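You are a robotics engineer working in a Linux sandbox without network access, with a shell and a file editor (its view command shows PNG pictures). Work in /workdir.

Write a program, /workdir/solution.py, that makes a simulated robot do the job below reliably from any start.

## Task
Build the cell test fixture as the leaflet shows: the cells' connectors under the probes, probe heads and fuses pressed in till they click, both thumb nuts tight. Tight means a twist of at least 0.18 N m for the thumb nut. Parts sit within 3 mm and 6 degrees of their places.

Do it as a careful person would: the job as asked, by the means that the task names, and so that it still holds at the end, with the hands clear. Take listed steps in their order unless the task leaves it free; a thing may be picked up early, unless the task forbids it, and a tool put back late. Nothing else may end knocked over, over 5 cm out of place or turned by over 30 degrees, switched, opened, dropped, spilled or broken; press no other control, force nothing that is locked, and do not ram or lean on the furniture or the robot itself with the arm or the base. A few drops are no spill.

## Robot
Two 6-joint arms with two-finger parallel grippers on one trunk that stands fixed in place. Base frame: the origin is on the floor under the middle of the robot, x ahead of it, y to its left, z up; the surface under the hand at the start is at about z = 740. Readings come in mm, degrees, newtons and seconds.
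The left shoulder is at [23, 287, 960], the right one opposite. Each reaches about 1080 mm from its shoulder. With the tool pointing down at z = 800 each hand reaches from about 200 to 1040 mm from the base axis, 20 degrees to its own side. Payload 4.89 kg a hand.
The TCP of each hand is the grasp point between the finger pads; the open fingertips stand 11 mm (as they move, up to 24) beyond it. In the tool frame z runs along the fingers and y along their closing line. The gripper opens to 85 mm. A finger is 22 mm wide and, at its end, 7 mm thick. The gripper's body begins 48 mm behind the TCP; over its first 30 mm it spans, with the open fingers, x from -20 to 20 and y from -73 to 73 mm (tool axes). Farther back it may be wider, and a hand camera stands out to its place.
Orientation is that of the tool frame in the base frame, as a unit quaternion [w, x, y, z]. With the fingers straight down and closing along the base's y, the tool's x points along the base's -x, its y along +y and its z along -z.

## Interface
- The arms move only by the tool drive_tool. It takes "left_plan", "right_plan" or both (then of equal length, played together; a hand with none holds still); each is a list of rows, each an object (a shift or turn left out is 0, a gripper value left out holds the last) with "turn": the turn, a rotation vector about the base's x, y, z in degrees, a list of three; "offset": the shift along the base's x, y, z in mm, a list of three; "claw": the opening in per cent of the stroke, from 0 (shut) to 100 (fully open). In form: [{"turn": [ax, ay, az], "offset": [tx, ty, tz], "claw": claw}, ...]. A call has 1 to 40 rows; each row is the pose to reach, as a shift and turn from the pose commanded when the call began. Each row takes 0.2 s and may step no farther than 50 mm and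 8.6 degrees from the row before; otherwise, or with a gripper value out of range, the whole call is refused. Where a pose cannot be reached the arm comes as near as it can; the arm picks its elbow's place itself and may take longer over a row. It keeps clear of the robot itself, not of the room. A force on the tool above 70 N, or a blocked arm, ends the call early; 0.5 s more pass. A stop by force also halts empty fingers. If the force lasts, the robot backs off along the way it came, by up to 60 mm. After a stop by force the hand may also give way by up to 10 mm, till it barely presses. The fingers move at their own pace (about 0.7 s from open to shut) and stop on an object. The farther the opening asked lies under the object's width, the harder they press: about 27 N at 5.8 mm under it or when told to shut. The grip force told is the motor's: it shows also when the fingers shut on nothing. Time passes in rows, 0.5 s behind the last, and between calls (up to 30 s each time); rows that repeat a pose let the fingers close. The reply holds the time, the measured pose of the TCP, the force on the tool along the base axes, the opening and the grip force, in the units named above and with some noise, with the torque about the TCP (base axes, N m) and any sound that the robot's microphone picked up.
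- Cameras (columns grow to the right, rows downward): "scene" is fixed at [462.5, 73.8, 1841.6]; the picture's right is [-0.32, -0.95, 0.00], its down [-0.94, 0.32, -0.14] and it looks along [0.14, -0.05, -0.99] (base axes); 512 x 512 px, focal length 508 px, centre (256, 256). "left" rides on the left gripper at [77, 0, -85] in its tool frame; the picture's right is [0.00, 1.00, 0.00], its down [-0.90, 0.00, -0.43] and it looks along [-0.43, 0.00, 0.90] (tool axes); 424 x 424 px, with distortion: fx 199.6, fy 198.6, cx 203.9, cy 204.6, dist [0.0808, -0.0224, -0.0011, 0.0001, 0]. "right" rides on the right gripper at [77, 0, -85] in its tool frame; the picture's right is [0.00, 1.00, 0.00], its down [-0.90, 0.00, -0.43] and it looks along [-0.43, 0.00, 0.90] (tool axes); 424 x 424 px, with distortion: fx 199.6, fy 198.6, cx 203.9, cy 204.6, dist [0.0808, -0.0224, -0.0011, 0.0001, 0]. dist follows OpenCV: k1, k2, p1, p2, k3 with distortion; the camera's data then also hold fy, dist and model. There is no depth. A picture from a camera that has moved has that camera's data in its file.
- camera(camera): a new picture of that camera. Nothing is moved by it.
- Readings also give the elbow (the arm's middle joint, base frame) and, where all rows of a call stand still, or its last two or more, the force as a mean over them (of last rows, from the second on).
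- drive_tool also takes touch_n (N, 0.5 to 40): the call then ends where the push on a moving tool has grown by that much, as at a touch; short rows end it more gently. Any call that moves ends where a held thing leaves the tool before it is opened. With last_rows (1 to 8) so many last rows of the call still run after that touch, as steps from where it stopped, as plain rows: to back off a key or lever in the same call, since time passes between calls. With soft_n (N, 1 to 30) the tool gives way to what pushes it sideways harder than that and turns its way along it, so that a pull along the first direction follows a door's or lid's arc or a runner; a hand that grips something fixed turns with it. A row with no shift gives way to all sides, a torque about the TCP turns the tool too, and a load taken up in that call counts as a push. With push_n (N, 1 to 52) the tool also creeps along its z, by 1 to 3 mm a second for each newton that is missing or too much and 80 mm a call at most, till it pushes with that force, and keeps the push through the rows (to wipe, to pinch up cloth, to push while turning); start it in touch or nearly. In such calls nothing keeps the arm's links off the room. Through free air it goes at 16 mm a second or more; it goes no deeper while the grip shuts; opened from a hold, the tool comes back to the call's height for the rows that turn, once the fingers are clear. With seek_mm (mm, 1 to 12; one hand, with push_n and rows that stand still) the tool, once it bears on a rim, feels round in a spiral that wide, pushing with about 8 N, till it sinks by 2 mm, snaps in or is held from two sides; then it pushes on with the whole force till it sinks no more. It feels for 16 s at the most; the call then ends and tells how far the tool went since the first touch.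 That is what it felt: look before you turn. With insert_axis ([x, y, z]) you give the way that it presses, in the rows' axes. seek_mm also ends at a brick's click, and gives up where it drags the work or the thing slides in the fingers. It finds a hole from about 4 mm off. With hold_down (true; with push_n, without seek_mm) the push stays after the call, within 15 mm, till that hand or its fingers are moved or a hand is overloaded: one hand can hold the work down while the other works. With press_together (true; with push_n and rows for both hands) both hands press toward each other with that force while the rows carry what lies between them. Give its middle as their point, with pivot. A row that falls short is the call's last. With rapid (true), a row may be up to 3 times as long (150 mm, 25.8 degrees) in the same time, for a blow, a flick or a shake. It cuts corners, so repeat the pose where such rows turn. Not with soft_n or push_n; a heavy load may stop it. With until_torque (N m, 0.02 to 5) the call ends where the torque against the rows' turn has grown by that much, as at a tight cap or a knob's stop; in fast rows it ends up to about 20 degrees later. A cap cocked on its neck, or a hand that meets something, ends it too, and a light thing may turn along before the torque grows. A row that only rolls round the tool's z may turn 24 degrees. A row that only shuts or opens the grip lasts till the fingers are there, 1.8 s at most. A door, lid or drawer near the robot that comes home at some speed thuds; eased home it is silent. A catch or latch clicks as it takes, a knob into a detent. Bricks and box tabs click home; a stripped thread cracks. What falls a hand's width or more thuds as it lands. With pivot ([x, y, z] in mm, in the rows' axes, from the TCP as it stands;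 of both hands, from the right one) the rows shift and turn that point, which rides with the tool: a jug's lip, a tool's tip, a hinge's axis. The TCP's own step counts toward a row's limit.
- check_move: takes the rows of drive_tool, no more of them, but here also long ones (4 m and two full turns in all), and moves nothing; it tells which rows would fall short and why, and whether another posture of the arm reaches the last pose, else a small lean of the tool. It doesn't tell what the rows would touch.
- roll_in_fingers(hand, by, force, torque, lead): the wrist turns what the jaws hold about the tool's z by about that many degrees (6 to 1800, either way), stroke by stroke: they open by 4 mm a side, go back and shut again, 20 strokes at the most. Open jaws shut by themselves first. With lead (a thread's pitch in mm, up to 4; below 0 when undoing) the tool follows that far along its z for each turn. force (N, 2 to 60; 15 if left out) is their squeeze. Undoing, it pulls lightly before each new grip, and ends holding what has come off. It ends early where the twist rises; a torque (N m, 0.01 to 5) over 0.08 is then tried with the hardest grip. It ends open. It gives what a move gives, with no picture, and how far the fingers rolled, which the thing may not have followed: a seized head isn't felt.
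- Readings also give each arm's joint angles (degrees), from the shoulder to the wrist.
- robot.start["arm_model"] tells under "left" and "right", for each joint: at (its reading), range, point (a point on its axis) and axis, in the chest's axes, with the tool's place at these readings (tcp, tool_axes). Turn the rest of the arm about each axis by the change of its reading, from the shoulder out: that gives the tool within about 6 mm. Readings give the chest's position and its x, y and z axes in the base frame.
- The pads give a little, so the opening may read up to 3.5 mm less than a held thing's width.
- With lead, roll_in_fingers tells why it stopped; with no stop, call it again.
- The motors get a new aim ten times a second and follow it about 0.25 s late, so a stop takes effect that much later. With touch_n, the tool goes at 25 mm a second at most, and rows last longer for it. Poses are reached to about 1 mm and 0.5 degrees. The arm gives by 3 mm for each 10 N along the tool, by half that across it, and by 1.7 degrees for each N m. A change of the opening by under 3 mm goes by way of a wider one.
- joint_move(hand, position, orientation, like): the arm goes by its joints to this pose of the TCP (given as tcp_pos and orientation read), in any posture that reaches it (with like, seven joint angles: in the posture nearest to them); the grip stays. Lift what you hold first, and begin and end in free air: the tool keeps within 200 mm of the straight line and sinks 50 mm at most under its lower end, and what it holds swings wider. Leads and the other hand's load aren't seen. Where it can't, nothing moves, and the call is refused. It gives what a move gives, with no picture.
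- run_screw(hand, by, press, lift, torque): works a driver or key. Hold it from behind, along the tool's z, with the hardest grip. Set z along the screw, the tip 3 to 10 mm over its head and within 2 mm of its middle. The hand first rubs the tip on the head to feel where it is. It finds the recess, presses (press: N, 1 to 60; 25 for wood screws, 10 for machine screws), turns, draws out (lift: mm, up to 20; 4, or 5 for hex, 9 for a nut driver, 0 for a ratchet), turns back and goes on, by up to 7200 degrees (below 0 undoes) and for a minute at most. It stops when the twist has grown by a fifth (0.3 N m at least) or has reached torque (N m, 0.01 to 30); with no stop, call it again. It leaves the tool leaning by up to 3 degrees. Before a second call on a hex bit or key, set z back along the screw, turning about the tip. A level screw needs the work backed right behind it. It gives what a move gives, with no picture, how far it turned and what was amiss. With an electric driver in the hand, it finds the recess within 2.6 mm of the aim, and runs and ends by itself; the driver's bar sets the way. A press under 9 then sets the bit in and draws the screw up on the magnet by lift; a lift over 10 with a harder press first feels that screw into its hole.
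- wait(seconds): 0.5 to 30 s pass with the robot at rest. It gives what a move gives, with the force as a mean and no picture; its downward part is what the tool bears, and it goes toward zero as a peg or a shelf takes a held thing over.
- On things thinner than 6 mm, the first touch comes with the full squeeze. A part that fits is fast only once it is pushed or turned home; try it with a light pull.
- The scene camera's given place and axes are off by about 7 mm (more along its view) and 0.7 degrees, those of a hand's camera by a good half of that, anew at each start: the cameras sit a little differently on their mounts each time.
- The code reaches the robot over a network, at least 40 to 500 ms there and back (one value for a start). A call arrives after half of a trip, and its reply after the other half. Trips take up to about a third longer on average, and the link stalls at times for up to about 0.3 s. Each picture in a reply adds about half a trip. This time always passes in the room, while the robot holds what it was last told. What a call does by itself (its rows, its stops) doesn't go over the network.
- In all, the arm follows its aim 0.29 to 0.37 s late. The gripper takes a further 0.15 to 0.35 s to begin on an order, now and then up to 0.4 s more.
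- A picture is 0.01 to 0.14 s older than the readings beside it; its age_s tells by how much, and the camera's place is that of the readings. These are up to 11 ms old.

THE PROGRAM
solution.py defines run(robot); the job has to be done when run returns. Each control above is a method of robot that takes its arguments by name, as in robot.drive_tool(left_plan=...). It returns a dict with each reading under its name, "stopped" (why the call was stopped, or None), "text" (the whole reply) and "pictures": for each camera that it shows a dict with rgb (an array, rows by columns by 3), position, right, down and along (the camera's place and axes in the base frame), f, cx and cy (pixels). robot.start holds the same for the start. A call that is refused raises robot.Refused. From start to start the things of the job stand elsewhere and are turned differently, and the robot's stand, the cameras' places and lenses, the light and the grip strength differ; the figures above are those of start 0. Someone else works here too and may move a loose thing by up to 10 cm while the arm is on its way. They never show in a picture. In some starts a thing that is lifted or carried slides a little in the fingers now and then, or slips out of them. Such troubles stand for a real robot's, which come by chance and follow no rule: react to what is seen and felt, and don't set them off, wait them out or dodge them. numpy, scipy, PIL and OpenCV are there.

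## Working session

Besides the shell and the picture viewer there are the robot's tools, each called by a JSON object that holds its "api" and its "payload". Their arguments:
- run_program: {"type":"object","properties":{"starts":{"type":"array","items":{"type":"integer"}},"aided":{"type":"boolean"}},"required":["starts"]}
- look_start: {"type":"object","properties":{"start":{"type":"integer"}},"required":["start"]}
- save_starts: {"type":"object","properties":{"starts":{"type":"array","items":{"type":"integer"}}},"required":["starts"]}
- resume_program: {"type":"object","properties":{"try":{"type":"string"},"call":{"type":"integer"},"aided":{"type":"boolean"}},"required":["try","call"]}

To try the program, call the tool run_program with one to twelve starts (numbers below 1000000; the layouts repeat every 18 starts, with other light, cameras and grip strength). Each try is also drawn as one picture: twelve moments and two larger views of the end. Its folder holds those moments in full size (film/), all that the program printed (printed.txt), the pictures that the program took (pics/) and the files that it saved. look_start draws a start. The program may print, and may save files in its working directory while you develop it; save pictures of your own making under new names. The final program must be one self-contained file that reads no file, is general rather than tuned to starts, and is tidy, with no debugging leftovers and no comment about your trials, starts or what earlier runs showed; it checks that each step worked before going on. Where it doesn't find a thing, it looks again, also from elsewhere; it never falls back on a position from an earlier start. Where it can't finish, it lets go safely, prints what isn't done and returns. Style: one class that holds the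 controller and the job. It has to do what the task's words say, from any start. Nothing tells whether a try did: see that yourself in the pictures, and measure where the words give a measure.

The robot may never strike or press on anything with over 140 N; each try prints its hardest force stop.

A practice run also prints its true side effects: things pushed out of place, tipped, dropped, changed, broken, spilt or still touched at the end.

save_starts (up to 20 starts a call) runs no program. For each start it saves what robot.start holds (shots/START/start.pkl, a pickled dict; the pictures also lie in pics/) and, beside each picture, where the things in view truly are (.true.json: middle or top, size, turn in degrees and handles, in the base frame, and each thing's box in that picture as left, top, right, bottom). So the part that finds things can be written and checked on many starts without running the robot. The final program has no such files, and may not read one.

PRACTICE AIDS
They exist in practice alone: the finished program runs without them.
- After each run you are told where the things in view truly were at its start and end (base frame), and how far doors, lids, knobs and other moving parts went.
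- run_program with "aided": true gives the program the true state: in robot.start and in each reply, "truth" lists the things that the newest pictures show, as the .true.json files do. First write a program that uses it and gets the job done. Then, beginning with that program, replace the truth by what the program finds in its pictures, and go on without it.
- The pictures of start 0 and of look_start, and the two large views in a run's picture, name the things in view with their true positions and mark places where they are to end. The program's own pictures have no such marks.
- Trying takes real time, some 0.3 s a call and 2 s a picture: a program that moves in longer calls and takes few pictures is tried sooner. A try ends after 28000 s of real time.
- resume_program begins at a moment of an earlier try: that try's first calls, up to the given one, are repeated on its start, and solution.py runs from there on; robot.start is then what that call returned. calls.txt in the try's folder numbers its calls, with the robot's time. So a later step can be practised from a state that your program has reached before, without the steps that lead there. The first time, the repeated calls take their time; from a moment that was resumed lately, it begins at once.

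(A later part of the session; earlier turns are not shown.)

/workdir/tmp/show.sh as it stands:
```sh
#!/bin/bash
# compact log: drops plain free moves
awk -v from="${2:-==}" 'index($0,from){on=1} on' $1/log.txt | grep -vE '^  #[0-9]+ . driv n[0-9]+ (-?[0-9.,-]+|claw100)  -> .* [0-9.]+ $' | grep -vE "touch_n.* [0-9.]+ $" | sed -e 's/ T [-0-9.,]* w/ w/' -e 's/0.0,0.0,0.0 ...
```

```bash
cd /workdir; grep -n '^==\|^!!\|END' runs/012_start2/log.txt; tmp/show.sh runs/012_start2 '== bush' 230 | head -150
```

```text
71:== long nest at #65 t=155.5 cpu 32
103:== short nest at #89 t=198.8 cpu 34
111:!! take: it is not quite where it was
136:== long cell at #112 t=233.2 cpu 37
193:== short cell at #160 t=306.9 cpu 41
253:== sleeve at #211 t=389.6 cpu 45
283:== sleeve at #235 t=433.1 cpu 50
313:== bar at #259 t=471.2 cpu 55
349:== probe head at #289 t=523.6 cpu 57
378:== probe head at #312 t=560.3 cpu 60
410:== bush at #338 t=602.9 cpu 62
440:== bush at #362 t=639.3 cpu 65
474:== thumb nut at #390 t=680.1 cpu 69
534:== thumb nut at #441 t=916.7 cpu 76
567:== red fuse at #468 t=1118.9 cpu 78
601:== yellow fuse at #496 t=1167.4 cpu 81
636:END calls 525 cpu 83
== bush at #338 t=602.9 cpu 62
  PLAN right cost 56 w 22 lean 20 from (884.7,-133.9,740.0 y-30.0)
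  #342 r driv n2 claw42  -> 879.5,-131.7,817.1 F -0.3,-1.2,-0.4 w 36.0 0.0 
    fit bush v[343] (885.1,-133.7,740.4 y-30.0) sup 1.00 d(tool) -0.36,0.35,-0.25 rot -0.0,-0.0,0.0 err 1.1,-0.7,0.4 yaw 0.0
    fit bush v[345] (884.7,-133.8,740.5 y-30.0) sup 1.00 d(tool) 0.34,-0.26,-0.23 rot 0.0,-0.0,-0.0 err 0.7,-0.8,0.5 yaw 0.0
  #348 r driv n2 claw0  -> 881.2,-131.9,769.1 F -0.1,0.5,-0.3 w 21.7 32.9 
  PLACE base (90.0,42.5,54.0 y-30.0)
    HOLD bush v[350] (886.3,-133.4,798.0 y-29.8 t0.2) sup 0.94 d(tool) -0.71,-0.61,-0.00 rot -0.0,-0.0,0.0 err 1.3,-1.4,-0.0 yaw 0.0 tilt 1
    HOLD bush v[353] (679.0,320.2,830.5 y56.2 t0.1) sup 0.91 d(tool) 0.27,-0.36,0.05 rot -0.0,-0.3,0.0 err 2.0,0.2,-0.5 yaw 0.0 tilt 1
    fit base v[353] (715.1,227.0,740.0 y86.2) sup 0.94 d(tool) 0.15,0.28,-0.25 rot -0.0,0.0,-0.0 err 0.1,-0.0,0.0 yaw 0.2
    HOLD bush v[355] (677.5,319.4,820.9 y56.1 t0.4) sup 0.95 d(tool) 0.16,0.04,0.00 rot -0.0,0.1,0.0 err 1.5,0.3,-0.1 yaw 0.0 tilt 1
    fit base v[355] (715.1,226.8,740.1 y86.3) sup 0.96 d(tool) 0.10,-0.07,-0.12 rot -0.0,-0.0,-0.1 err 0.1,-0.2,0.1 yaw 0.3
  #359 r driv n21 {'push_n': 5} -> 675.3,317.1,822.2 F 0.6,1.9,4.9 w 21.7 33.3 
  #360 r driv n2 claw35  -> 675.3,317.1,822.2 F -0.5,0.2,-1.1 w 29.5 0.1 
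    fit bush v[362] (678.0,319.4,794.2 y56.3) sup 0.92 d(tool) 0.20,0.39,-0.13 rot 0.0,-0.0,-0.0 err 1.0,-0.6,0.2 yaw 0.0
  LEFT -0.5
== bush at #362 t=639.3 cpu 65
  PLAN right cost 13 w 22 lean 0 from (498.4,53.3,740.0 y30.0)
  #366 r driv n2 claw42  -> 501.9,52.2,819.1 F -0.8,-0.1,0.7 w 35.6 0.1 
    fit bush v[367] (497.4,54.1,740.3 y30.0) sup 1.00 d(tool) 0.50,1.16,-0.27 rot -0.0,-0.0,-0.0 err 0.4,0.1,0.3 yaw 0.0
    fit bush v[369] (497.4,54.0,740.5 y30.0) sup 1.00 d(tool) 0.04,-0.12,-0.27 rot -0.0,-0.0,0.0 err 0.4,-0.0,0.5 yaw 0.0
  #373 r driv n2 claw0  -> 497.0,54.7,765.8 F -0.2,-0.5,0.0 w 22.1 33.2 
  PLACE base (-90.0,42.5,54.0 y-60.0)
    HOLD bush v[375] (497.7,52.7,796.5 y30.0 t0.2) sup 0.94 d(tool) 0.36,-0.90,0.12 rot -0.0,0.3,0.0 err 0.7,-0.3,0.5 yaw 0.0
    HOLD bush v[378] (662.2,138.5,836.8 y26.3 t0.6) sup 0.79 d(tool) -0.49,0.14,-0.11 rot 0.0,-0.6,0.0 err 1.2,-0.6,-0.2 yaw 0.0
    fit base v[378] (715.6,226.3,740.6 y86.3) sup 0.89 d(tool) -0.21,-0.73,-0.45 rot 0.0,-0.0,0.0 err 0.6,-0.7,0.6 yaw 0.3
    HOLD bush v[380] (667.9,139.7,820.6 y25.9 t0.3) sup 0.75 d(tool) 0.37,-0.03,0.04 rot -0.0,0.1,-0.0 err 0.9,-0.3,0.6 yaw 0.0
    fit base v[380] (715.3,226.4,740.7 y86.3) sup 0.89 d(tool) 0.19,0.19,-0.10 rot 0.0,-0.0,-0.0 err 0.3,-0.6,0.7 yaw 0.3
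  #386 r driv n21 {'push_n': 5} -> 667.5,139.8,826.3 F -0.9,-1.3,3.5 w 22.1 32.5 
  #387 r driv n8 {'push_n': 9} -> 667.8,139.9,819.7 F -1.9,-2.0,10.3 w 22.1 33.3 
  #388 r driv n2 claw35  -> 667.7,140.0,819.7 F 0.8,-0.2,0.4 w 29.0 0.0 
    fit bush v[390] (667.6,138.8,794.7 y26.3) sup 0.93 d(tool) -0.23,-0.64,0.01 rot err 0.6,-1.2,0.7 yaw 0.0
  LEFT -0.3
== thumb nut at #390 t=680.1 cpu 69
  PLAN right cost 2 w 28 lean 0 from (835.0,-84.1,740.0 y0.0)
  #394 r driv n2 claw49  -> 834.4,-85.3,817.2 F 0.0,-0.6,0.3 w 41.6 0.0 
    fit thumb nut v[395] (836.1,-83.5,739.5 y0.0) sup 0.84 d(tool) -1.16,0.63,0.51 rot -0.0,0.0,-0.0 err 0.1,-0.5,-0.5 yaw 0.0
    fit thumb nut v[397] (836.6,-83.2,738.9 y0.0) sup 0.82 d(tool) -0.46,0.33,0.59 rot -0.0,-0.0,-0.0 err 0.6,-0.2,-1.1 yaw 0.0
  #401 r driv n2 claw0  -> 836.5,-83.5,772.2 F 0.5,0.9,-0.2 w 27.5 33.2 
  PLACE table (557.5,-17.5,740.0 y30.0)
    HOLD thumb nut v[403] (839.2,-81.8,797.5 y0.1 t0.1) sup 0.92 d(tool) -0.39,-0.54,0.16 rot -0.0,-0.6,-0.0 err 2.2,-0.8,-1.5 yaw 0.0
    HOLD thumb nut v[405] (553.2,-17.2,789.4 y29.9 t0.3) sup 0.90 d(tool) 0.15,-0.40,0.25 rot -0.0,-0.3,-0.0 err 2.1,-0.2,-1.6 yaw 0.0
    HOLD thumb nut v[407] (558.6,-18.5,749.9 y29.9 t0.5) sup 0.95 d(tool) -0.10,0.12,0.06 rot -0.0,-0.1,-0.0 err 1.5,-0.5,-2.1 yaw 0.0
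  #409 r driv n9 {'push_n': 5} -> 558.1,-17.7,772.0 F -1.4,-0.3,5.7 w 27.5 32.4 
  #410 r driv n2 claw42  -> 558.1,-17.7,772.0 F 0.2,0.2,0.6 w 35.7 0.1 
  LEFT -1.8
  PLAN left cost 8 w 28 lean 0 from (557.5,-17.5,740.0 y-0.0)
  #417 l driv n2 claw49  -> 556.4,-19.0,815.2 F -0.3,0.3,-0.5 w 42.1 0.1 
    fit thumb nut v[418] (557.2,-19.3,739.6 y0.0) sup 0.90 d(tool) 0.28,-1.77,0.40 rot -0.0,0.0,-0.0 err 0.2,-0.3,-0.4 yaw 0.0
    fit thumb nut v[420] (557.3,-19.3,739.1 y0.0) sup 0.87 d(tool) -0.11,-0.01,0.52 rot err 0.3,-0.3,-0.9 yaw 0.0
  #424 l driv n2 claw0  -> 557.3,-18.7,772.0 F 0.1,1.5,-0.3 w 28.0 32.6 
  PLACE base (90.0,42.5,64.0 y-90.0)
    HOLD thumb nut v[426] (559.2,-16.5,795.8 y-0.3 t0.4) sup 0.81 d(tool) -0.71,-0.32,0.25 rot -0.0,0.3,0.0 err 1.2,-0.5,-1.2 yaw 0.0
    HOLD thumb nut v[429] (678.8,316.3,837.6 y-3.6 t0.2) sup 0.81 d(tool) -0.07,-0.01,0.12 rot 0.0,0.0,-0.0 err 1.8,-0.7,-1.4 yaw 0.0
    fit base v[429] (714.9,226.8,740.5 y86.2) sup 0.88 d(tool) 0.50,0.38,0.20 rot 0.0,0.0,0.1 err -0.1,-0.2,0.5 yaw 0.2
    HOLD thumb nut v[431] (678.9,317.6,821.9 y-4.1 t0.4) sup 0.76 d(tool) 0.24,-0.11,0.14 rot -0.0,-0.2,0.0 err 0.9,-0.4,-1.1 yaw 0.0 tilt 1
    fit base v[431] (714.8,226.8,740.2 y86.2) sup 0.94 d(tool) 0.04,-0.01,0.26 rot 0.0,-0.0,0.1 err -0.2,-0.2,0.2 yaw 0.2
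  #435 l driv n14 {'push_n': 5} -> 677.6,320.1,843.4 F 1.0,-2.9,4.9 w 28.0 33.0 
  #436 l roll n1  {'by': 1800, 'torque': 0.26, 'lead': 1.25} -> 676.9,319.8,841.0 F -0.3,-0.2,0.4 w 41.8 0.0 fingers rolled: 1040.0 | strokes: 7
  #437 l roll n1  {'by': 1800, 'torque': 0.26, 'lead': 1.25} -> 677.2,318.6,838.2 F 0.2,0.6,0.5 w 41.8 0.1 fingers rolled: 900.0 | strokes: 6
  #438 l roll n1  {'by': 1800, 'torque': 0.26, 'lead': 1.25} -> 676.3,319.6,838.0 F 0.0,0.2,-1.1 w 41.8 0.1 fingers rolled: 202.0 | strokes: 4 | stopped: the twist at the wrist rose to the torque asked for
  #439 l driv n2 claw42  -> 676.3,319.6,838.0 F 0.4,0.5,-0.2 w 36.5 0.1 
    fit thumb nut v[441] (677.6,319.1,804.0 y-3.8) sup 0.83 d(tool) 0.92,-0.23,0.20 rot -err 0.6,-0.9,0.0 yaw 0.0
  LEFT 0.4
== thumb nut at #441 t=916.7 cpu 76
  PLAN right cost 8 w 28 lean 0 from (704.6,-269.0,740.0 y180.0)
  #446 r driv n2 claw49  -> 702.7,-274.4,819.9 F 0.4,-0.4,0.0 w 42.4 0.1 
    fit thumb nut v[447] (704.5,-270.3,739.5 y180.0) sup 0.83 d(tool) 0.08,-1.29,0.46 rot -0.0,0.0,-0.0 err 0.5,-0.3,-0.5 yaw 0.0
    fit thumb nut v[449] (704.9,-270.5,738.9 y180.0) sup 0.87 d(tool) -0.39,-0.12,0.63 rot -0.0,-0.0,0.0 err 0.9,-0.5,-1.1 yaw 0.0
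  #453 r driv n2 claw0  -> 705.4,-269.2,771.9 F -0.7,0.5,0.7 w 27.7 32.9 
  PLACE base (-90.0,42.5,64.0 y120.0)
    HOLD thumb nut v[455] (705.9,-268.3,794.4 y-179.9 t0.2) sup 0.83 d(tool) -0.40,-0.42,0.24 rot -0.0,0.1,0.0 err 1.9,-0.3,-1.6 yaw 0.0 tilt 1
    HOLD thumb nut v[458] (665.5,141.6,835.4 y-154.1 t0.5) sup 0.84 d(tool) 0.07,-0.42,0.06 rot -err 1.4,0.6,-2.6 yaw 0.0 tilt 1
    fit base v[458] (714.8,226.7,740.8 y86.6) sup 0.91 d(tool) 0.07,-0.09,-0.55 rot -0.0,-0.0,-0.4 err 0.8,-1.3,0.8 yaw -0.4
    HOLD thumb nut v[460] (666.8,141.0,821.5 y-153.6 t0.2) sup 0.86 d(tool) -0.19,0.17,0.13 rot -0.0,0.1,0.0 err 1.8,-0.0,-2.5 yaw 0.0 tilt 1
    fit base v[460] (715.1,226.8,740.8 y86.6) sup 0.89 d(tool) -0.32,-0.00,-0.04 rot -0.0,0.0,-0.0 err 1.1,-1.2,0.8 yaw -0.4
  #462 r driv n14 {'push_n': 5} -> 667.1,140.2,843.9 F -0.9,-0.7,4.2 w 27.7 32.7 
  #463 r roll n1  {'by': 1800, 'torque': 0.26, 'lead': 1.25} -> 667.2,140.4,840.9 F 0.7,-0.6,-0.8 w 41.6 0.1 fingers rolled: 1040.0 | strokes: 7
  #464 r roll n1  {'by': 1800, 'torque': 0.26, 'lead': 1.25} -> 666.4,140.0,838.4 F 0.0,0.0,0.4 w 41.6 0.1 fingers rolled: 900.0 | strokes: 6
  #465 r roll n1  {'by': 1800, 'torque': 0.26, 'lead': 1.25} -> 666.3,139.9,837.3 F 0.0,0.7,-0.3 w 41.6 0.1 fingers rolled: 305.0 | strokes: 4 | stopped: the twist at the wrist rose to the torque asked for
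  #466 r driv n2 claw42  -> 666.3,139.9,837.3 F 0.1,-0.2,0.2 w 35.3 0.1 
    fit thumb nut v[468] (665.7,139.8,804.5 y-153.4) sup 0.73 d(tool) 1.35,-0.86,0.34 rot err -0.3,-0.2,0.5 yaw 0.0
  LEFT -0.9
== red fuse at #468 t=1118.9 cpu 78
  PLAN left cost 22 w 12 lean 0 from (661.9,34.4,740.0 y-75.0)
  #473 l driv n2 claw31  -> 660.3,33.9,817.7 F 0.0,-0.7,-0.4 w 25.3 0.1 
    fit red fuse v[474] (661.7,35.7,739.8 y-72.2) sup 0.72 d(tool) 1.29,0.15,0.21 rot -0.0,0.0,-2.8 err 1.7,-1.3,-0.4 yaw 3.8
    fit red fuse v[476] (661.6,35.4,739.7 y-72.0) sup 0.80 d(tool) -0.16,-0.15,0.10 rot -0.0,0.0,-0.2 err 1.6,-1.6,-0.5 yaw 4.0
  #478 l driv n2 claw0  -> 662.4,36.5,779.4 F -0.9,0.0,-0.1 w 11.9 32.7 
  PLACE base (40.0,-44.5,21.0 y0.0)
    HOLD red fuse v[480] (663.8,35.3,796.8 y-72.3 t0.9) sup 0.92 d(tool) -0.48,0.65,-0.04 rot 0.0,-0.7,0.1 err 1.8,-2.4,-0.4 yaw -0.3 tilt 1
    HOLD red fuse v[484] (762.8,262.1,795.8 y86.7 t0.5) sup 0.94 d(tool) 1.01,-1.04,0.07 rot -0.0,-0.6,-0.2 err 0.8,1.0,-0.4 yaw -0.3 tilt 1
    fit base v[484] (714.4,227.3,739.9 y86.3) sup 0.95 d(tool) -0.48,0.76,0.83 rot -0.0,0.0,0.3 err 0.4,0.3,-0.1 yaw -0.7
    HOLD red fuse v[486] (762.0,263.9,781.7 y86.3 t0.6) sup 1.00 d(tool) 0.53,-0.42,-0.01 rot 0.0,-0.8,-0.1 err 1.0,0.8,-0.5 yaw 0.3 tilt 2
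    fit base v[486] (714.4,227.1,739.8 y86.3) sup 0.96 d(tool) 0.24,-0.10,0.17 rot 0.0,0.0,-0.0 err 0.4,0.1,-0.2 yaw -0.7
  #490 l driv n17 {'push_n': 5} -> 760.6,266.6,808.6 F -1.7,1.8,4.6 w 11.9 33.2 
  #491 l driv n8 {'push_n': 9} -> 760.7,266.7,804.5 F -3.7,2.4,9.4 w 11.9 33.0 
  #492 l driv n8 {'push_n': 10} -> 760.6,266.7,804.2 F -0.9,3.1,10.3 w 11.9 32.9 
  #493 l driv n8 {'push_n': 16} -> 761.2,267.1,800.3 F -4.2,3.0,16.2 w 11.9 33.1 heard: snap
  #494 l driv n2 claw23  -> 761.1,267.0,800.4 F -1.2,-0.2,-0.4 w 20.1 0.0 
    fit red fuse v[496] (761.3,264.4,760.9 y85.8) sup 0.81 d(tool) -0.25,0.10,-0.12 rot -0.0,-0.0,0.5 err 0.3,-0.6,-0.3 yaw -0.2 tilt 1
  LEFT -0.2
== yellow fuse at #496 t=1167.4 cpu 81
  PLAN left cost 13 w 12 lean 0 from (612.1,58.1,740.0 y-75.0)
  #500 l driv n2 claw31  -> 610.1,57.8,817.8 F -0.1,0.1,0.4 w 25.9 0.0 
    fit yellow fuse v[501] (612.8,57.3,740.0 y-80.7) sup 0.90 d(tool) -0.90,0.43,-0.03 rot -0.0,-0.0,5.7 err 0.8,-0.7,-0.2 yaw -0.7
    fit yellow fuse v[503] (612.7,57.9,740.3 y-81.0) sup 0.87 d(tool) 0.58,0.04,-0.27 rot -0.0,-0.0,0.3 err 0.7,-0.1,0.1 yaw -1.0
  #506 l driv n2 claw0  -> 613.4,57.8,780.0 F -0.3,-0.5,0.1 w 12.0 31.7 
  PLACE base (82.0,-44.5,21.0 y0.0)
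    HOLD yellow fuse v[508] (615.1,58.6,794.5 y-80.7 t0.1) sup 0.52 d(tool) -0.21,0.61,-0.02 rot 0.0,-0.1,0.1 err 1.1,-0.4,-0.7 yaw 0.3 tilt 1
    HOLD yellow fuse v[513] (764.8,306.1,796.2 y86.6 t0.2) sup 0.77 d(tool) -0.20,-0.88,0.05 rot -0.0,-0.2,-0.2 err 0.8,0.1,-1.0 yaw 0.6 tilt 1
    fit base v[513] (714.2,227.3,739.5 y86.3) sup 0.96 d(tool) -0.19,0.24,0.28 rot 0.0,-0.0,-0.0 err 0.2,0.3,-0.5 yaw -0.7
    HOLD yellow fuse v[515] (764.1,305.7,781.9 y86.1 t0.4) sup 0.82 d(tool) -0.08,-0.25,0.02 rot -0.0,-0.2,-0.1 err 1.2,0.7,-0.3 yaw 0.1 tilt 1
    fit base v[515] (714.3,227.2,739.9 y86.3) sup 0.93 d(tool) 0.07,-0.10,-0.39 rot -0.0,-0.0,0.0 err 0.3,0.2,-0.1 yaw -0.7
  #517 l driv n17 {'push_n': 5} -> 763.2,306.6,806.1 F -0.7,1.4,4.6 w 12.0 32.6 
  #518 l driv n8 {'push_n': 10} -> 763.3,306.7,804.1 F -2.7,-0.3,9.5 w 12.0 32.8 
  #519 l driv n8 {'push_n': 16} -> 763.2,306.5,800.1 F -4.6,0.3,14.5 w 12.0 32.9 heard: snap
  #520 l driv n2 claw24  -> 763.2,306.6,800.1 F -0.2,0.0,-0.3 w 19.7 0.0 
    fit yellow fuse v[522] (764.1,305.9,761.0 y85.6) sup 1.00 d(tool) 0.27,-0.04,-0.10 rot -0.0,0.0,0.7 err 1.1,-0.1,-0.2 yaw -0.4
  LEFT -0.5
END calls 525 cpu 83
```

View /workdir/runs/012_start2/film.png

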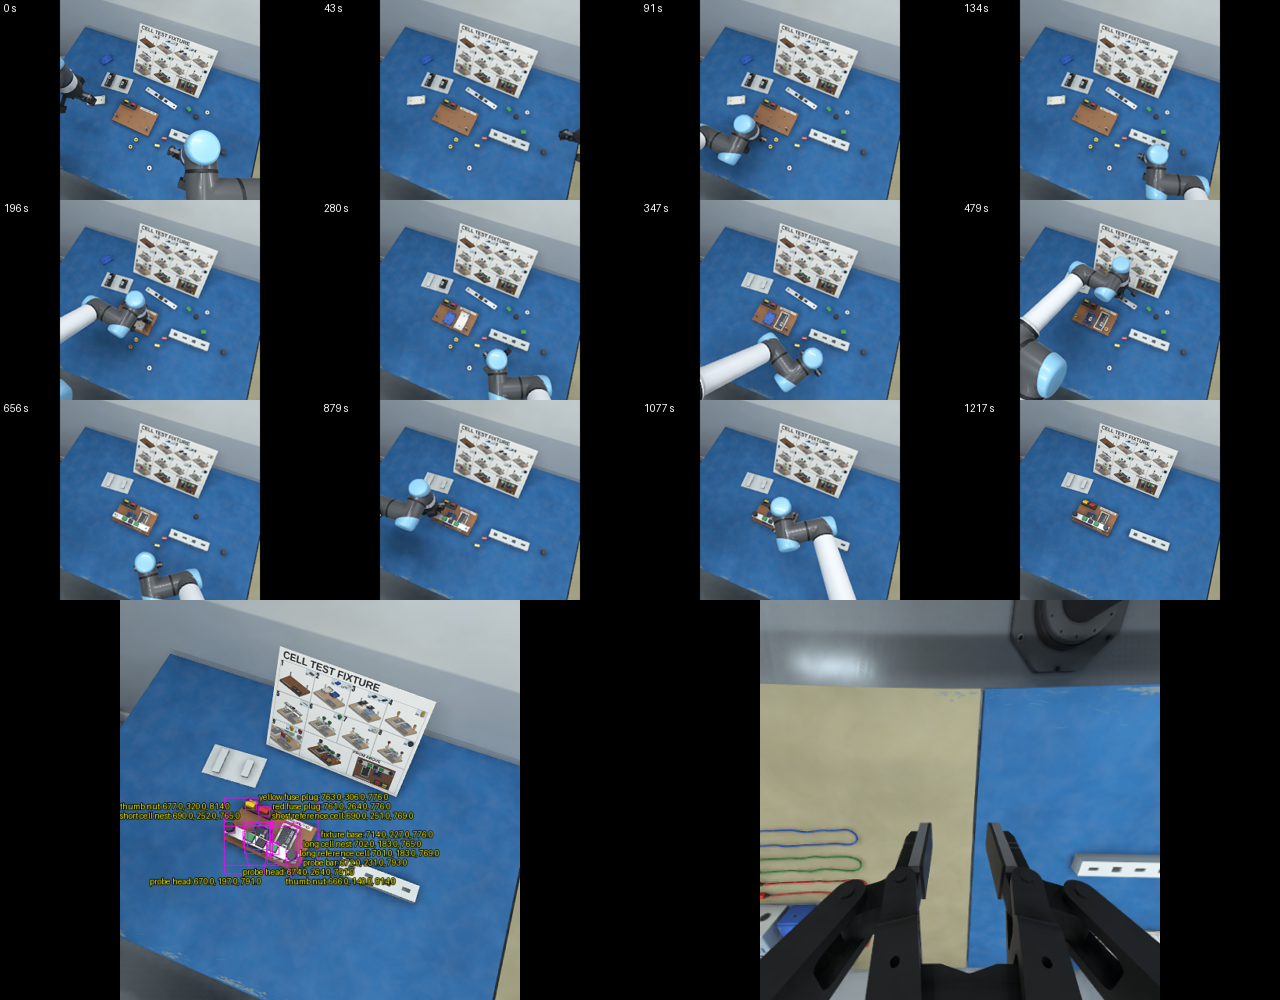

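```bash
cd /workdir && tmp/show.sh runs/012_start8 '== long nest' 200 | head -70; grep -c . runs/012_start8/log.txt; grep '^!!' runs/012_start8/log.txt
```

```text
== long nest at #64 t=167.9 cpu 32
  PLAN right cost 17 w 48.6 lean 0 from (626.4,128.0,740.2 y88.4)
  #67 r driv n2 claw74  -> 625.2,128.9,805.5 F -0.4,-0.1,0.2 w 62.4 0.0 
    fit long nest v[68] (627.6,129.2,740.3 y88.1) sup 0.90 d(tool) -1.20,1.14,-0.10 rot 0.0,0.0,0.3 err -0.4,0.2,0.3 yaw 0.1
    fit long nest v[70] (627.6,129.3,740.5 y88.1) sup 0.89 d(tool) 0.00,0.10,-0.23 rot -0.0,-0.0,0.0 err -0.4,0.3,0.5 yaw 0.1
  #74 r driv n2 claw0  -> 628.1,129.8,762.4 F -0.2,-0.7,0.2 w 48.5 43.9 
  PLACE base (-45.0,9.5,18.0 y0.0)
    HOLD long nest v[76] (626.9,129.8,796.4 y88.1) sup 0.84 d(tool) -0.38,-0.21,0.21 rot 0.0,0.0,-0.1 err -0.1,-0.2,0.4 yaw 0.1
  #77 r driv n14 106.8,-178.5,-0.4  -> 723.1,-29.2,817.4 F -2.2,1.4,-0.2 w 0.3 33.5 stopped in row 14 (right hand): the held thing left the tool; the commanded pose is now the measured one
!! put: it slipped out of the fingers
  SEEK long nest at #77 t=198.1 cpu 34
    search long nest span 170 0.54 (692.2,44.0,740.4 y151.9)
    search long nest span 170 0.56 (690.5,24.6,758.2 y157.6)
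    search long nest span 170 0.30 (665.7,17.6,773.2 y77.4)
    search long nest span 170 0.39 (838.7,-35.4,750.2 y0.0)
    fit long nest v[81, 83, 85] (734.0,-47.2,758.3 y-174.8) sup 0.09 d(tool) -1.38,-0.69,-0.12 rot err 38.0,-85.2,-1.7 yaw 27.2 tilt 23
    fit long nest v[81, 83, 85] (733.3,-48.4,759.0 y-176.2 t3.4) sup 0.09 d(tool) -1.20,0.61,-0.83 rot 1.5,-3.0,1.5 err 37.4,-86.7,-1.0 yaw 25.8 tilt 23
    fit long nest v[81, 83, 85] (691.2,42.7,740.5 y151.4) sup 0.38 d(tool) 0.07,1.67,-0.09 rot 0.0,0.0,0.5 err -4.8,4.7,-19.5 yaw -6.6 tilt 23
    fit long nest v[81, 83, 85] (692.4,39.6,748.1 y154.5 t10.6) sup 0.39 d(tool) 2.96,3.31,-7.73 rot -10.1,-3.2,-3.0 err -2.6,2.3,-12.0 yaw -3.5 tilt 23
    fit long nest v[81, 83, 85] (691.5,24.5,758.1 y158.5) sup 0.29 d(tool) 0.91,-0.57,0.06 rot -0.0,-0.0,-0.8 err -4.5,-13.5,-1.9 yaw 0.5 tilt 23
    fit long nest v[81, 83, 85] (691.1,23.7,760.1 y158.8 t4.0) sup 0.31 d(tool) 1.08,0.25,-1.91 rot -4.0,-0.1,-1.2 err -4.6,-13.9,0.1 yaw 0.8 tilt 23
    fit long nest v[81, 83, 85] (838.8,-35.0,750.3 y0.7) sup 0.12 d(tool) -0.18,-0.40,-0.07 rot -0.0,-0.0,-0.7 err 142.8,-73.0,-9.7 yaw 22.7 tilt 23
    fit long nest v[81, 83, 85] (836.8,-35.1,748.7 y0.4 t9.0) sup 0.17 d(tool) -1.62,1.01,1.47 rot -3.5,-8.3,-0.2 err 141.8,-73.4,-11.4 yaw 22.4 tilt 23
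  LOCATE True (691.2,42.7,740.5 y151.4) err -4.8,4.7,-19.5 yaw -6.6 tilt 23
!! plan: no hand can take it
!! take: no hand can take it
  SEEK long nest at #85 t=218.0 cpu 41
    search long nest span 170 0.47 (699.1,40.1,740.4 y160.5)
    search long nest span 170 0.53 (692.1,24.2,758.2 y163.4)
    search long nest span 170 0.28 (665.6,17.1,773.2 y77.4)
    search long nest span 170 0.06 (663.9,191.8,749.0 y77.4)
    fit long nest v[88, 90, 92] (734.0,-49.1,758.5 y-176.4) sup 0.11 d(tool) -0.23,0.69,-0.27 rot -0.0,-0.0,1.6 err 38.0,-87.1,-1.5 yaw 25.6 tilt 23
    fit long nest v[88, 90, 92] (734.9,-48.7,758.4 y-175.8 t3.7) sup 0.11 d(tool) 0.34,-0.12,-0.22 rot 3.1,2.0,1.1 err 38.5,-86.9,-1.6 yaw 26.2 tilt 23
    fit long nest v[88, 90, 92] (697.1,39.0,741.0 y159.1) sup 0.46 d(tool) -1.08,2.03,-0.64 rot -0.0,-0.0,1.5 err 1.1,1.0,-19.0 yaw 1.1 tilt 23
    fit long nest v[88, 90, 92] (696.4,36.9,752.4 y159.7 t14.8) sup 0.45 d(tool) -0.52,4.16,-11.97 rot -14.3,3.7,0.9 err 1.0,0.6,-7.9 yaw 1.7 tilt 23
    fit long nest v[88, 90, 92] (692.1,24.4,757.7 y162.4) sup 0.30 d(tool) -0.12,-0.25,0.49 rot -0.0,-0.0,1.0 err -3.9,-13.6,-2.3 yaw 4.4 tilt 23
    fit long nest v[88, 90, 92] (692.1,24.8,757.3 y162.1 t1.7) sup 0.31 d(tool) -0.34,-0.48,0.91 rot -1.6,-0.2,1.3 err -3.8,-13.1,-2.7 yaw 4.1 tilt 23
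  LOCATE True (697.1,39.0,741.0 y159.1) err 1.1,1.0,-19.0 yaw 1.1 tilt 23
!! plan: no hand can take it
!! take: no hand can take it
  SEEK long nest at #92 t=243.5 cpu 48
    search long nest span 170 0.48 (698.0,39.8,740.4 y160.5)
    search long nest span 170 0.55 (694.5,25.7,758.2 y166.2)
    search long nest span 170 0.28 (666.2,15.1,773.2 y77.4)
    search long nest span 170 0.06 (664.5,191.6,749.0 y77.4)
    fit long nest v[95, 97, 99] (733.7,-47.5,759.5 y-175.1) sup 0.10 d(tool) -1.39,-0.41,-1.33 rot -0.0,-0.0,0.4 err 37.7,-85.5,-0.5 yaw 26.9 tilt 23
    fit long nest v[95, 97, 99] (732.8,-47.8,760.0 y-175.7 t2.0) sup 0.10 d(tool) -1.95,0.30,-1.77 rot 0.5,-2.0,1.0 err 37.0,-86.0,-0.0 yaw 26.3 tilt 23
    fit long nest v[95, 97, 99] (696.5,39.2,741.1 y159.0) sup 0.45 d(tool) -0.88,1.38,-0.70 rot -0.0,-0.0,1.5 err 0.5,1.2,-18.9 yaw 1.0 tilt 23
    fit long nest v[95, 97, 99] (696.2,36.8,752.4 y159.6 t14.6) sup 0.46 d(tool) 0.24,3.52,-11.99 rot -14.1,3.6,0.9 err 0.9,0.5,-7.8 yaw 1.6 tilt 23
    fit long nest v[95, 97, 99] (694.0,25.8,759.0 y165.6) sup 0.30 d(tool) -0.48,0.21,-0.76 rot -0.0,-0.0,0.6 err -2.0,-12.2,-1.0 yaw 7.6 tilt 23
    fit long nest v[95, 97, 99] (693.5,26.8,758.4 y164.9 t5.1) sup 0.35 d(tool) -1.39,-0.35,-0.18 rot -4.0,-3.2,1.2 err -1.9,-11.0,-1.7 yaw 6.9 tilt 23
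  LOCATE True (696.5,39.2,741.1 y159.0) err 0.5,1.2,-18.9 yaw 1.0 tilt 23
!! plan: no hand can take it
!! take: no hand can take it
  SEEK long nest at #99 t=269.6 cpu 56
    search long nest span 170 0.48 (697.4,40.1,740.4 y157.6)
    search long nest span 170 0.53 (692.1,24.2,758.2 y163.4)
    search long nest span 170 0.28 (665.6,17.1,773.2 y74.5)
    search long nest span 170 0.06 (662.1,193.6,749.0 y80.3)
    fit long nest v[102, 104, 106] (733.6,-47.5,759.5 y-175.1) sup 0.12 d(tool) -1.50,-0.40,-1.27 rot -0.0,-0.0,0.3 err 37.6,-85.5,-0.5 yaw 26.9 tilt 23
    fit long nest v[102, 104, 106] (733.1,-48.9,758.4 y-175.4 t2.5) sup 0.10 d(tool) -1.14,1.03,-0.24 rot 1.4,-2.1,0.7 err 37.2,-87.2,-1.6 yaw 26.6 tilt 23
    fit long nest v[102, 104, 106] (696.6,39.3,741.3 y158.8) sup 0.46 d(tool) -0.26,1.10,-0.88 rot 0.0,0.0,-1.1 err 0.6,1.3,-18.7 yaw 0.8 tilt 23
    fit long nest v[102, 104, 106] (696.1,37.1,751.6 y159.3 t13.6) sup 0.45 d(tool) 0.64,3.20,-11.23 rot -13.4,2.4,-1.7 err 0.8,0.6,-8.6 yaw 1.3 tilt 23
    fit long nest v[102, 104, 106] (692.4,24.6,757.7 y163.1) sup 0.29 d(tool) 0.07,-0.49,0.47 rot -0.0,-0.0,0.2 err -3.6,-13.4,-2.3 yaw 5.1 tilt 23
    fit long nest v[102, 104, 106] (692.5,24.7,757.3 y163.2 t1.0) sup 0.30 d(tool) 0.04,-0.65,0.88 rot -0.9,0.5,0.2 err -3.5,-13.2,-2.7 yaw 5.2 tilt 23
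  LOCATE True (696.6,39.3,741.3 y158.8) err 0.6,1.3,-18.7 yaw 0.8 tilt 23
!! plan: no hand can take it
!! take: no hand can take it
  SEEK long nest at #106 t=295.7 cpu 63
    search long nest span 170 0.48 (697.4,40.2,740.4 y157.6)
341
!! put: it slipped out of the fingers
!! plan: no hand can take it
!! take: no hand can take it
!! plan: no hand can take it
!! take: no hand can take it
!! plan: no hand can take it
!! take: no hand can take it
!! plan: no hand can take it
!! take: no hand can take it
!! plan: no hand can take it
!! take: no hand can take it
!! plan: no hand can take it
!! take: no hand can take it
!! plan: no hand can take it
!! take: no hand can take it
!! plan: no hand can take it
!! take: no hand can take it
!! plan: no hand can take it
!! take: no hand can take it
!! plan: no hand can take it
!! take: no hand can take it
!! plan: no hand can take it
!! take: no hand can take it
!! plan: no hand can take it
!! take: no hand can take it
!! plan: no hand can take it
!! take: no hand can take it
!! install: the long nest could not be fitted
```

```bash
cd /workdir && grep -n '^==\|^!!\|END\|PLAN\|PLACE\|SEEK\|LOCATE\|left the' runs/012_start5/log.txt | cut -c1-150; grep -n '^==\|^!!\|END\|PLAN\|PLACE\|SEEK\|LOCATE\|left the' runs/012_start0/log.txt | cut -c1-150
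```

```text
70:== long nest at #64 t=176.8 cpu 32
71:  PLAN left cost 13 w 48.6 lean 0 from (814.2,563.2,740.0 y-96.6 t0.0)
83:  PLACE base (-45.0,9.5,18.0 y180.0 t0.0)
101:== short nest at #89 t=229.9 cpu 35
102:  PLAN left cost 13 w 48.6 lean 0 from (782.7,389.8,740.1 y22.7 t0.0)
114:  PLACE base (22.6,24.5,18.0 y0.0 t0.0)
134:== long cell at #116 t=274.2 cpu 37
135:  PLAN left cost 8 w 36.6 lean 0 from (948.1,458.9,754.0 y0.0 t0.0)
143:  PLACE table (542.5,-22.5,740.1 y-30.0 t0.0)
157:  PLAN right cost 45 w 36.6 lean 10 from (542.5,-22.5,740.1 y-30.0 t0.0)
169:  PLACE base (-45.0,9.5,27.0 y90.0 t0.0)
188:== short cell at #161 t=360.6 cpu 41
189:  PLAN left cost 9 w 37.8 lean 0 from (946.9,371.5,754.0 y0.0 t0.0)
202:  PLACE table (552.5,-12.5,740.1 y-30.0 t0.0)
216:  PLAN left cost 2 w 37.8 lean 0 from (552.5,-12.5,740.1 y-30.0 t0.0)
226:  PLACE table (552.5,-12.5,740.1 y-30.0 t0.0)
238:  PLAN left cost 2 w 37.8 lean 0 from (552.5,-12.5,740.1 y-30.0 t0.0)
247:  PLACE table (552.5,-12.5,740.1 y-30.0 t0.0)
259:  PLAN left cost 2 w 37.8 lean 0 from (552.5,-12.5,740.1 y-30.0 t0.0)
268:  PLACE table (552.5,-12.5,740.1 y-30.0 t0.0)
280:  PLAN left cost 2 w 37.8 lean 0 from (552.5,-12.5,740.1 y-30.0 t0.0)
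290:  PLACE table (552.5,-12.5,740.1 y-30.0 t0.0)
302:  PLAN left cost 2 w 37.8 lean 0 from (552.5,-12.5,740.1 y-30.0 t0.0)
314:  PLACE table (552.5,-12.5,740.1 y-30.0 t0.0)
326:  PLAN left cost 2 w 37.8 lean 0 from (552.5,-12.5,740.1 y-30.0 t0.0)
336:  PLACE table (552.5,-12.5,740.1 y-30.0 t0.0)
348:  PLAN left cost 2 w 37.8 lean 0 from (552.5,-12.5,740.1 y-30.0 t0.0)
359:  PLACE table (552.5,-12.5,740.1 y-30.0 t0.0)
371:  PLAN left cost 2 w 37.8 lean 0 from (552.5,-12.5,740.1 y-30.0 t0.0)
381:  PLACE table (552.5,-12.5,740.1 y-30.0 t0.0)
393:  PLAN left cost 2 w 37.8 lean 0 from (552.5,-12.5,740.1 y-30.0 t0.0)
403:  PLACE table (552.5,-12.5,740.1 y-30.0 t0.0)
415:  PLAN left cost 2 w 37.8 lean 0 from (552.5,-12.5,740.1 y-30.0 t0.0)
424:  PLACE table (552.5,-12.5,740.1 y-30.0 t0.0)
436:  PLAN left cost 2 w 37.8 lean 0 from (552.5,-12.5,740.1 y-30.0 t0.0)
446:  PLACE table (552.5,-12.5,740.1 y-30.0 t0.0)
458:  PLAN left cost 2 w 37.8 lean 0 from (552.5,-12.5,740.1 y-30.0 t0.0)
468:  PLACE table (552.5,-12.5,740.1 y-30.0 t0.0)
480:  PLAN left cost 2 w 37.8 lean 0 from (552.5,-12.5,740.1 y-30.0 t0.0)
490:  PLACE table (552.5,-12.5,740.1 y-30.0 t0.0)
502:!! install: the short cell could not be fitted
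520:END calls 432 cpu 81
71:== long nest at #65 t=154.4 cpu 32
72:  PLAN left cost 14 w 48.6 lean 0 from (677.3,464.9,740.1 y87.6 t0.0)
84:  PLACE base (-45.0,9.5,18.0 y180.0 t0.0)
100:== short nest at #88 t=194.3 cpu 34
101:  PLAN left cost 12 w 48.6 lean 0 from (557.8,132.2,740.1 y98.2 t0.0)
110:  PLACE base (22.6,24.5,18.0 y180.0 t0.0)
125:== long cell at #107 t=219.8 cpu 36
126:  PLAN left cost 21 w 36.6 lean 0 from (830.2,402.1,754.0 y-10.0 t0.0)
139:  PLACE base (-45.0,9.5,27.0 y90.0 t0.0)
144:  #122 l driv n2 -0.8,-0.7,-25.2  -> 563.7,327.4,816.2 F 0.3,-0.8,0.3 T -0.01,-0.04,0.01 w 0.0 22.0 stopped in row 2 (left hand): the held thing l
145:!! put: it slipped out of the fingers
146:  SEEK long cell at #122 t=242.2 cpu 39
166:  LOCATE True (562.1,326.5,771.4 y77.2 t4.5) err 0.2,-1.6,1.0 yaw -0.8 tilt 5
167:  PLAN left cost 30 w 36.6 lean 0 from (562.1,326.5,771.4 y77.2 t4.5)
176:  PLACE base (-45.0,9.5,27.0 y90.0 t0.0)
193:== short cell at #152 t=297.9 cpu 53
194:  PLAN left cost 21 w 37.8 lean 0 from (813.2,318.4,754.0 y-9.9 t0.0)
205:  PLACE base (22.6,24.5,27.0 y90.0 t0.0)
222:== sleeve at #175 t=328.2 cpu 55
223:  PLAN left cost 10 w 18 lean 0 from (541.0,-160.0,740.1 y-60.0 t0.0)
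233:  PLACE base (90.0,42.5,18.0 y30.0 t0.0)
249:== sleeve at #196 t=364.7 cpu 59
250:  PLAN left cost 13 w 18 lean 0 from (538.7,13.0,740.1 y90.0 t0.0)
261:  PLACE base (-90.0,42.5,18.0 y-150.0 t0.0)
279:== bar at #220 t=409.1 cpu 63
280:  PLAN left cost 5 w 28 lean 0 from (760.1,115.5,740.0 y-151.7 t0.0)
293:  PLACE base (0.0,42.5,44.0 y180.0 t0.0)
314:== probe head at #247 t=446.5 cpu 65
315:  PLAN left cost 14 w 20 lean 0 from (519.7,-32.0,740.1 y40.4 t0.0)
324:!! take: it is not quite where it was
325:  PLAN left cost 14 w 20 lean 0 from (510.1,-99.9,740.4 y-104.7 t0.0)
332:!! take: it is not quite where it was
333:  PLAN left cost 14 w 20 lean 0 from (520.1,-110.3,740.5 y-83.7 t0.0)
350:!! take: the fingers did not close on it
351:  PLAN left cost 14 w 20 lean 0 from (517.4,-110.9,740.6 y-85.2 t0.0)
371:!! take: the fingers did not close on it
372:  PLAN left cost 14 w 20 lean 0 from (517.2,-110.9,740.7 y-86.1 t0.0)
391:!! take: the fingers did not close on it
392:  PLAN left cost 14 w 20 lean 0 from (517.6,-110.8,740.8 y-85.9 t0.0)
410:!! take: the fingers did not close on it
411:  PLAN left cost 14 w 20 lean 0 from (517.5,-111.1,740.9 y-85.8 t0.0)
429:!! take: the fingers did not close on it
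430:  PLAN left cost 14 w 20 lean 0 from (517.6,-110.9,741.0 y-85.7 t0.0)
449:!! take: the fingers did not close on it
450:  PLAN left cost 14 w 20 lean 0 from (517.7,-110.2,741.1 y-85.5 t0.0)
469:!! take: the fingers did not close on it
470:  PLAN left cost 14 w 20 lean 0 from (517.5,-110.4,741.2 y-85.1 t0.0)
488:!! take: the fingers did not close on it
489:  PLAN left cost 14 w 20 lean 0 from (517.8,-111.0,741.3 y-85.8 t0.0)
507:!! take: the fingers did not close on it
508:  PLAN left cost 14 w 20 lean 0 from (517.5,-111.6,741.4 y-85.1 t0.0)
526:!! take: the fingers did not close on it
527:  PLAN left cost 14 w 20 lean 0 from (517.5,-110.4,741.4 y-85.2 t0.0)
546:!! take: the fingers did not close on it
547:  PLAN left cost 14 w 20 lean 0 from (517.6,-110.2,741.5 y-85.5 t0.0)
565:!! take: the fingers did not close on it
566:!! install: the probe head could not be fitted
584:END calls 366 cpu 99
```

```bash
cd /workdir && sed -n '314,352p' runs/012_start0/log.txt | cut -c1-190; cat tmp/v.py; ls runs/012_start0/pics | wc -l;  grep -n camera runs/012_start0/calls.txt | awk -F: '{print $2}' | awk '{printf "%d:%s ", NR, $1}' | cut -c1-900
```

```text
== probe head at #247 t=446.5 cpu 65
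  PLAN left cost 14 w 20 lean 0 from (519.7,-32.0,740.1 y40.4 t0.0)
  #248 l driv n2 -0.3,-0.4,7.6  -> 615.8,345.5,846.5 F 0.4,0.2,1.6 T 0.04,-0.02,0.02 w 36.3 0.1 
  #249 l driv n11 -96.7,-377.3,0.0  -> 520.4,-32.4,847.1 F -0.3,0.4,-0.5 T -0.04,-0.01,0.03 w 36.3 0.1 
  #250 l driv n2 -0.3,0.2,-29.0  -> 519.6,-32.4,818.4 F -0.5,0.1,0.4 T 0.00,0.01,0.00 w 36.3 0.0 
    fit probe head v[251] (519.7,-32.0,740.1 y40.4 t0.0) sup 0.00 d(tool) 0.00,0.00,0.00 rot 0.0,0.0,0.0 err 4.7,79.0,8.9 yaw 53.4 tilt 90
    search probe head span 20 0.11 (539.2,-46.5,740.1 y-166.4 t0.0)
    fit probe head v[251] (539.6,-48.1,740.1 y-167.7 t0.0) sup 0.04 d(tool) 0.74,-1.44,0.01 rot -0.0,0.0,1.3 err 24.6,62.9,8.9 yaw 25.3 tilt 90
    search probe head span 130 0.89 (508.2,-99.5,740.1 y74.4 t0.0)
    fit probe head v[251] (510.1,-99.9,740.4 y75.3 t0.0) sup 0.45 d(tool) -1.20,-1.55,-0.26 rot 0.0,-0.0,-0.9 err -4.9,11.1,9.2 yaw 88.3 tilt 90
!! take: it is not quite where it was
  PLAN left cost 14 w 20 lean 0 from (510.1,-99.9,740.4 y-104.7 t0.0)
  #252 l driv n21 -9.5,-67.7,-0.3  -> 511.2,-99.2,817.4 F -0.9,-0.1,1.0 T -0.02,0.01,-0.02 w 36.3 0.1 
    fit probe head v[253] (511.0,-98.4,740.3 y-104.1 t0.0) sup 0.11 d(tool) 1.69,0.50,0.08 rot 0.0,-0.0,-0.6 err -5.0,29.6,9.1 yaw 81.9 tilt 90
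    search probe head span 20 0.83 (519.6,-109.4,740.4 y-82.0 t0.0)
    fit probe head v[253] (520.1,-110.3,740.5 y-83.7 t0.0) sup 0.47 d(tool) -0.72,0.67,-0.09 rot -0.0,0.0,1.7 err 4.1,17.7,9.3 yaw -77.7 tilt 90
    search probe head span 130 0.83 (519.6,-109.4,740.4 y-82.0 t0.0)
    fit probe head v[253] (520.1,-110.3,740.5 y-83.7 t0.0) sup 0.47 d(tool) -0.72,0.67,-0.09 rot -0.0,0.0,1.7 err 4.1,17.7,9.3 yaw -77.7 tilt 90
!! take: it is not quite where it was
  PLAN left cost 14 w 20 lean 0 from (520.1,-110.3,740.5 y-83.7 t0.0)
  #254 l driv n4 9.4,-10.7,0.2  -> 520.0,-110.1,817.2 F 0.6,-0.1,0.6 T 0.01,0.00,-0.01 w 36.3 0.0 
    fit probe head v[255] (517.8,-111.2,740.6 y-84.2 t0.0) sup 0.48 d(tool) -0.66,-2.37,-0.13 rot -0.0,-0.0,0.5 err 1.8,16.8,9.4 yaw -78.2 tilt 90
    search probe head span 20 0.88 (517.6,-109.8,740.5 y-83.7 t0.0)
    fit probe head v[255] (517.7,-111.1,740.5 y-84.6 t0.0) sup 0.45 d(tool) -1.30,-0.04,-0.09 rot -0.0,-0.0,0.9 err 1.7,16.9,9.3 yaw -78.6 tilt 90
    search probe head span 130 0.88 (517.6,-109.8,740.5 y-83.7 t0.0)
    fit probe head v[255] (517.7,-111.1,740.5 y-84.6 t0.0) sup 0.45 d(tool) -1.30,-0.04,-0.09 rot -0.0,-0.0,0.9 err 1.7,16.9,9.3 yaw -78.6 tilt 90
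  #256 l driv n2 -2.2,-1.0,-7.3  -> 517.7,-111.3,809.8 F -0.3,0.0,0.2 T 0.00,-0.01,-0.02 w 36.3 0.0 
    fit probe head v[257] (517.4,-110.9,740.6 y-85.2 t0.0) sup 0.44 d(tool) 0.33,-0.39,-0.01 rot -0.0,-0.0,1.0 err 1.4,17.1,9.4 yaw -79.2 tilt 90
    search probe head span 20 0.88 (517.3,-109.7,740.6 y-84.2 t0.0)
    fit probe head v[257] (517.4,-110.8,740.6 y-85.2 t0.0) sup 0.44 d(tool) -1.11,-0.02,-0.07 rot -0.0,-0.0,0.9 err 1.4,17.2,9.4 yaw -79.2 tilt 90
    search probe head span 130 0.88 (517.3,-109.7,740.6 y-84.2 t0.0)
    fit probe head v[257] (517.4,-110.8,740.6 y-85.2 t0.0) sup 0.44 d(tool) -1.11,-0.02,-0.07 rot -0.0,-0.0,0.9 err 1.4,17.2,9.4 yaw -79.2 tilt 90
  #258 l driv n2 -0.4,0.3,-20.6 {'touch_n': 6} -> 518.0,-110.3,788.6 F 0.0,0.0,1.1 T 0.02,-0.01,0.03 w 36.3 0.0 
  #259 l driv n2 claw0  -> 518.0,-110.3,788.7 F 0.5,0.4,-0.4 T -0.04,0.01,0.01 w 0.1 19.2 
  #260 l driv n2 claw40  -> 518.0,-110.3,788.7 F 0.4,0.2,-0.9 T -0.03,0.02,-0.01 w 34.5 0.0 
  #261 l driv n2 -0.3,-0.3,21.1  -> 517.0,-111.3,808.9 F 0.9,0.1,-0.7 T 0.04,0.01,0.00 w 34.5 0.0 
!! take: the fingers did not close on it
  PLAN left cost 14 w 20 lean 0 from (517.4,-110.9,740.6 y-85.2 t0.0)
  #262 l driv n2 -0.2,-0.2,8.5  -> 516.7,-111.1,817.5 F 0.0,0.4,0.4 T 0.04,-0.02,-0.02 w 34.5 0.1 
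import sys; sys.path.insert(0,'/workdir/tmp')
import cv2,numpy as np,glob
# v.py RUN n1 n2 ... : contact sheet of pictures (by picture file number)
run=sys.argv[1]; ims=[]
for n in sys.argv[2:]:
    f=glob.glob(f'{run}/pics/{int(n):03d}_*.png')[0]; im=cv2.imread(f); im=cv2.resize(im,(636,636),interpolation=cv2.INTER_CUBIC); cv2.putText(im,n,(5,20),0,0.7,(0,0,255),2); ims.append(im)
k=2 if len(ims)<5 else 3
while len(ims)%k: ims.append(ims[0]*0)
cv2.imwrite('/workdir/tmp/a.png',np.vstack([np.hstack(ims[i:i+k]) for i in range(0,len(ims),k)]))
190
1:5 2:7 3:12 4:14 5:16 6:19 7:21 8:26 9:28 10:31 11:41 12:43 13:45 14:47 15:59 16:61 17:63 18:65 19:71 20:73 21:78 22:80 23:82 24:88 25:92 26:94 27:98 28:100 29:102 30:107 31:112 32:114 33:119 34:127 35:129 36:131 37:134 38:136 39:141 40:143 41:145 42:152 43:158 44:160 45:164 46:168 47:170 48:175 49:179 50:181 51:186 52:189 53:191 54:196 55:201 56:203 57:208 58:211 59:213 60:220 61:225 62:227 63:232 64:235 65:237 66:247 67:251 68:253 69:255 70:257 71:264 72:266 73:275 74:277 75:285 76:287 77:294 78:296 79:303 80:305 81:313 82:315 83:323 84:325 85:332 86:334 87:341 88:343 89:350 90:352 91:360 92:362 
```

```bash
cd /workdir && ls runs/012_start0/pics | head -8; cat > tmp/v.py <<'E'
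import sys; sys.path.insert(0,'/workdir/tmp')
import cv2,numpy as np,glob
# v.py RUN call1 call2 ... : contact sheet of pictures (by CALL number); optional crop=x0,y0,size
run=sys.argv[1]; ims=[]; crop=None
calls=[int(l.split()[0].rstrip(':.')) for l in open(f'{run}/calls.txt') if 'camera' in l]
files=sorted(f for f in glob.glob(f'{run}/pics/*.png') if not f.split('/')[-1].startswith('000'))
calls=calls[-len(files):]
args=[a for a in sys.argv[2:] if not a.startswith('crop')]
for a in sys.argv[2:]:
    if a.startswith('crop'): crop=[int(v) for v in a[5:].split(',')]
S=480 if len(args)>2 else 600
for n in args:
    im=cv2.imread(files[calls.index(int(n))])
    if crop: im=im[crop[1]:crop[1]+crop[2],crop[0]:crop[0]+crop[2]]
    im=cv2.resize(im,(S,S),interpolation=cv2.INTER_CUBIC); cv2.putText(im,n,(5,20),0,0.7,(0,0,255),2); ims.append(im)
k=2 if len(ims) in (1,2,4) else 3
while len(ims)%k: ims.append(ims[0]*0)
cv2.imwrite('/workdir/tmp/a.png',np.vstack([np.hstack(ims[i:i+k]) for i in range(0,len(ims),k)]))
E
python3 tmp/v.py runs/012_start0 247 251 253 && cp tmp/a.png tmp/b.png && python3 tmp/v.py runs/012_start8 81 83 85
```

```text
000_left.json
000_left.png
000_right.json
000_right.png
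000_scene.json
000_scene.png
006_left.json
006_left.png
```

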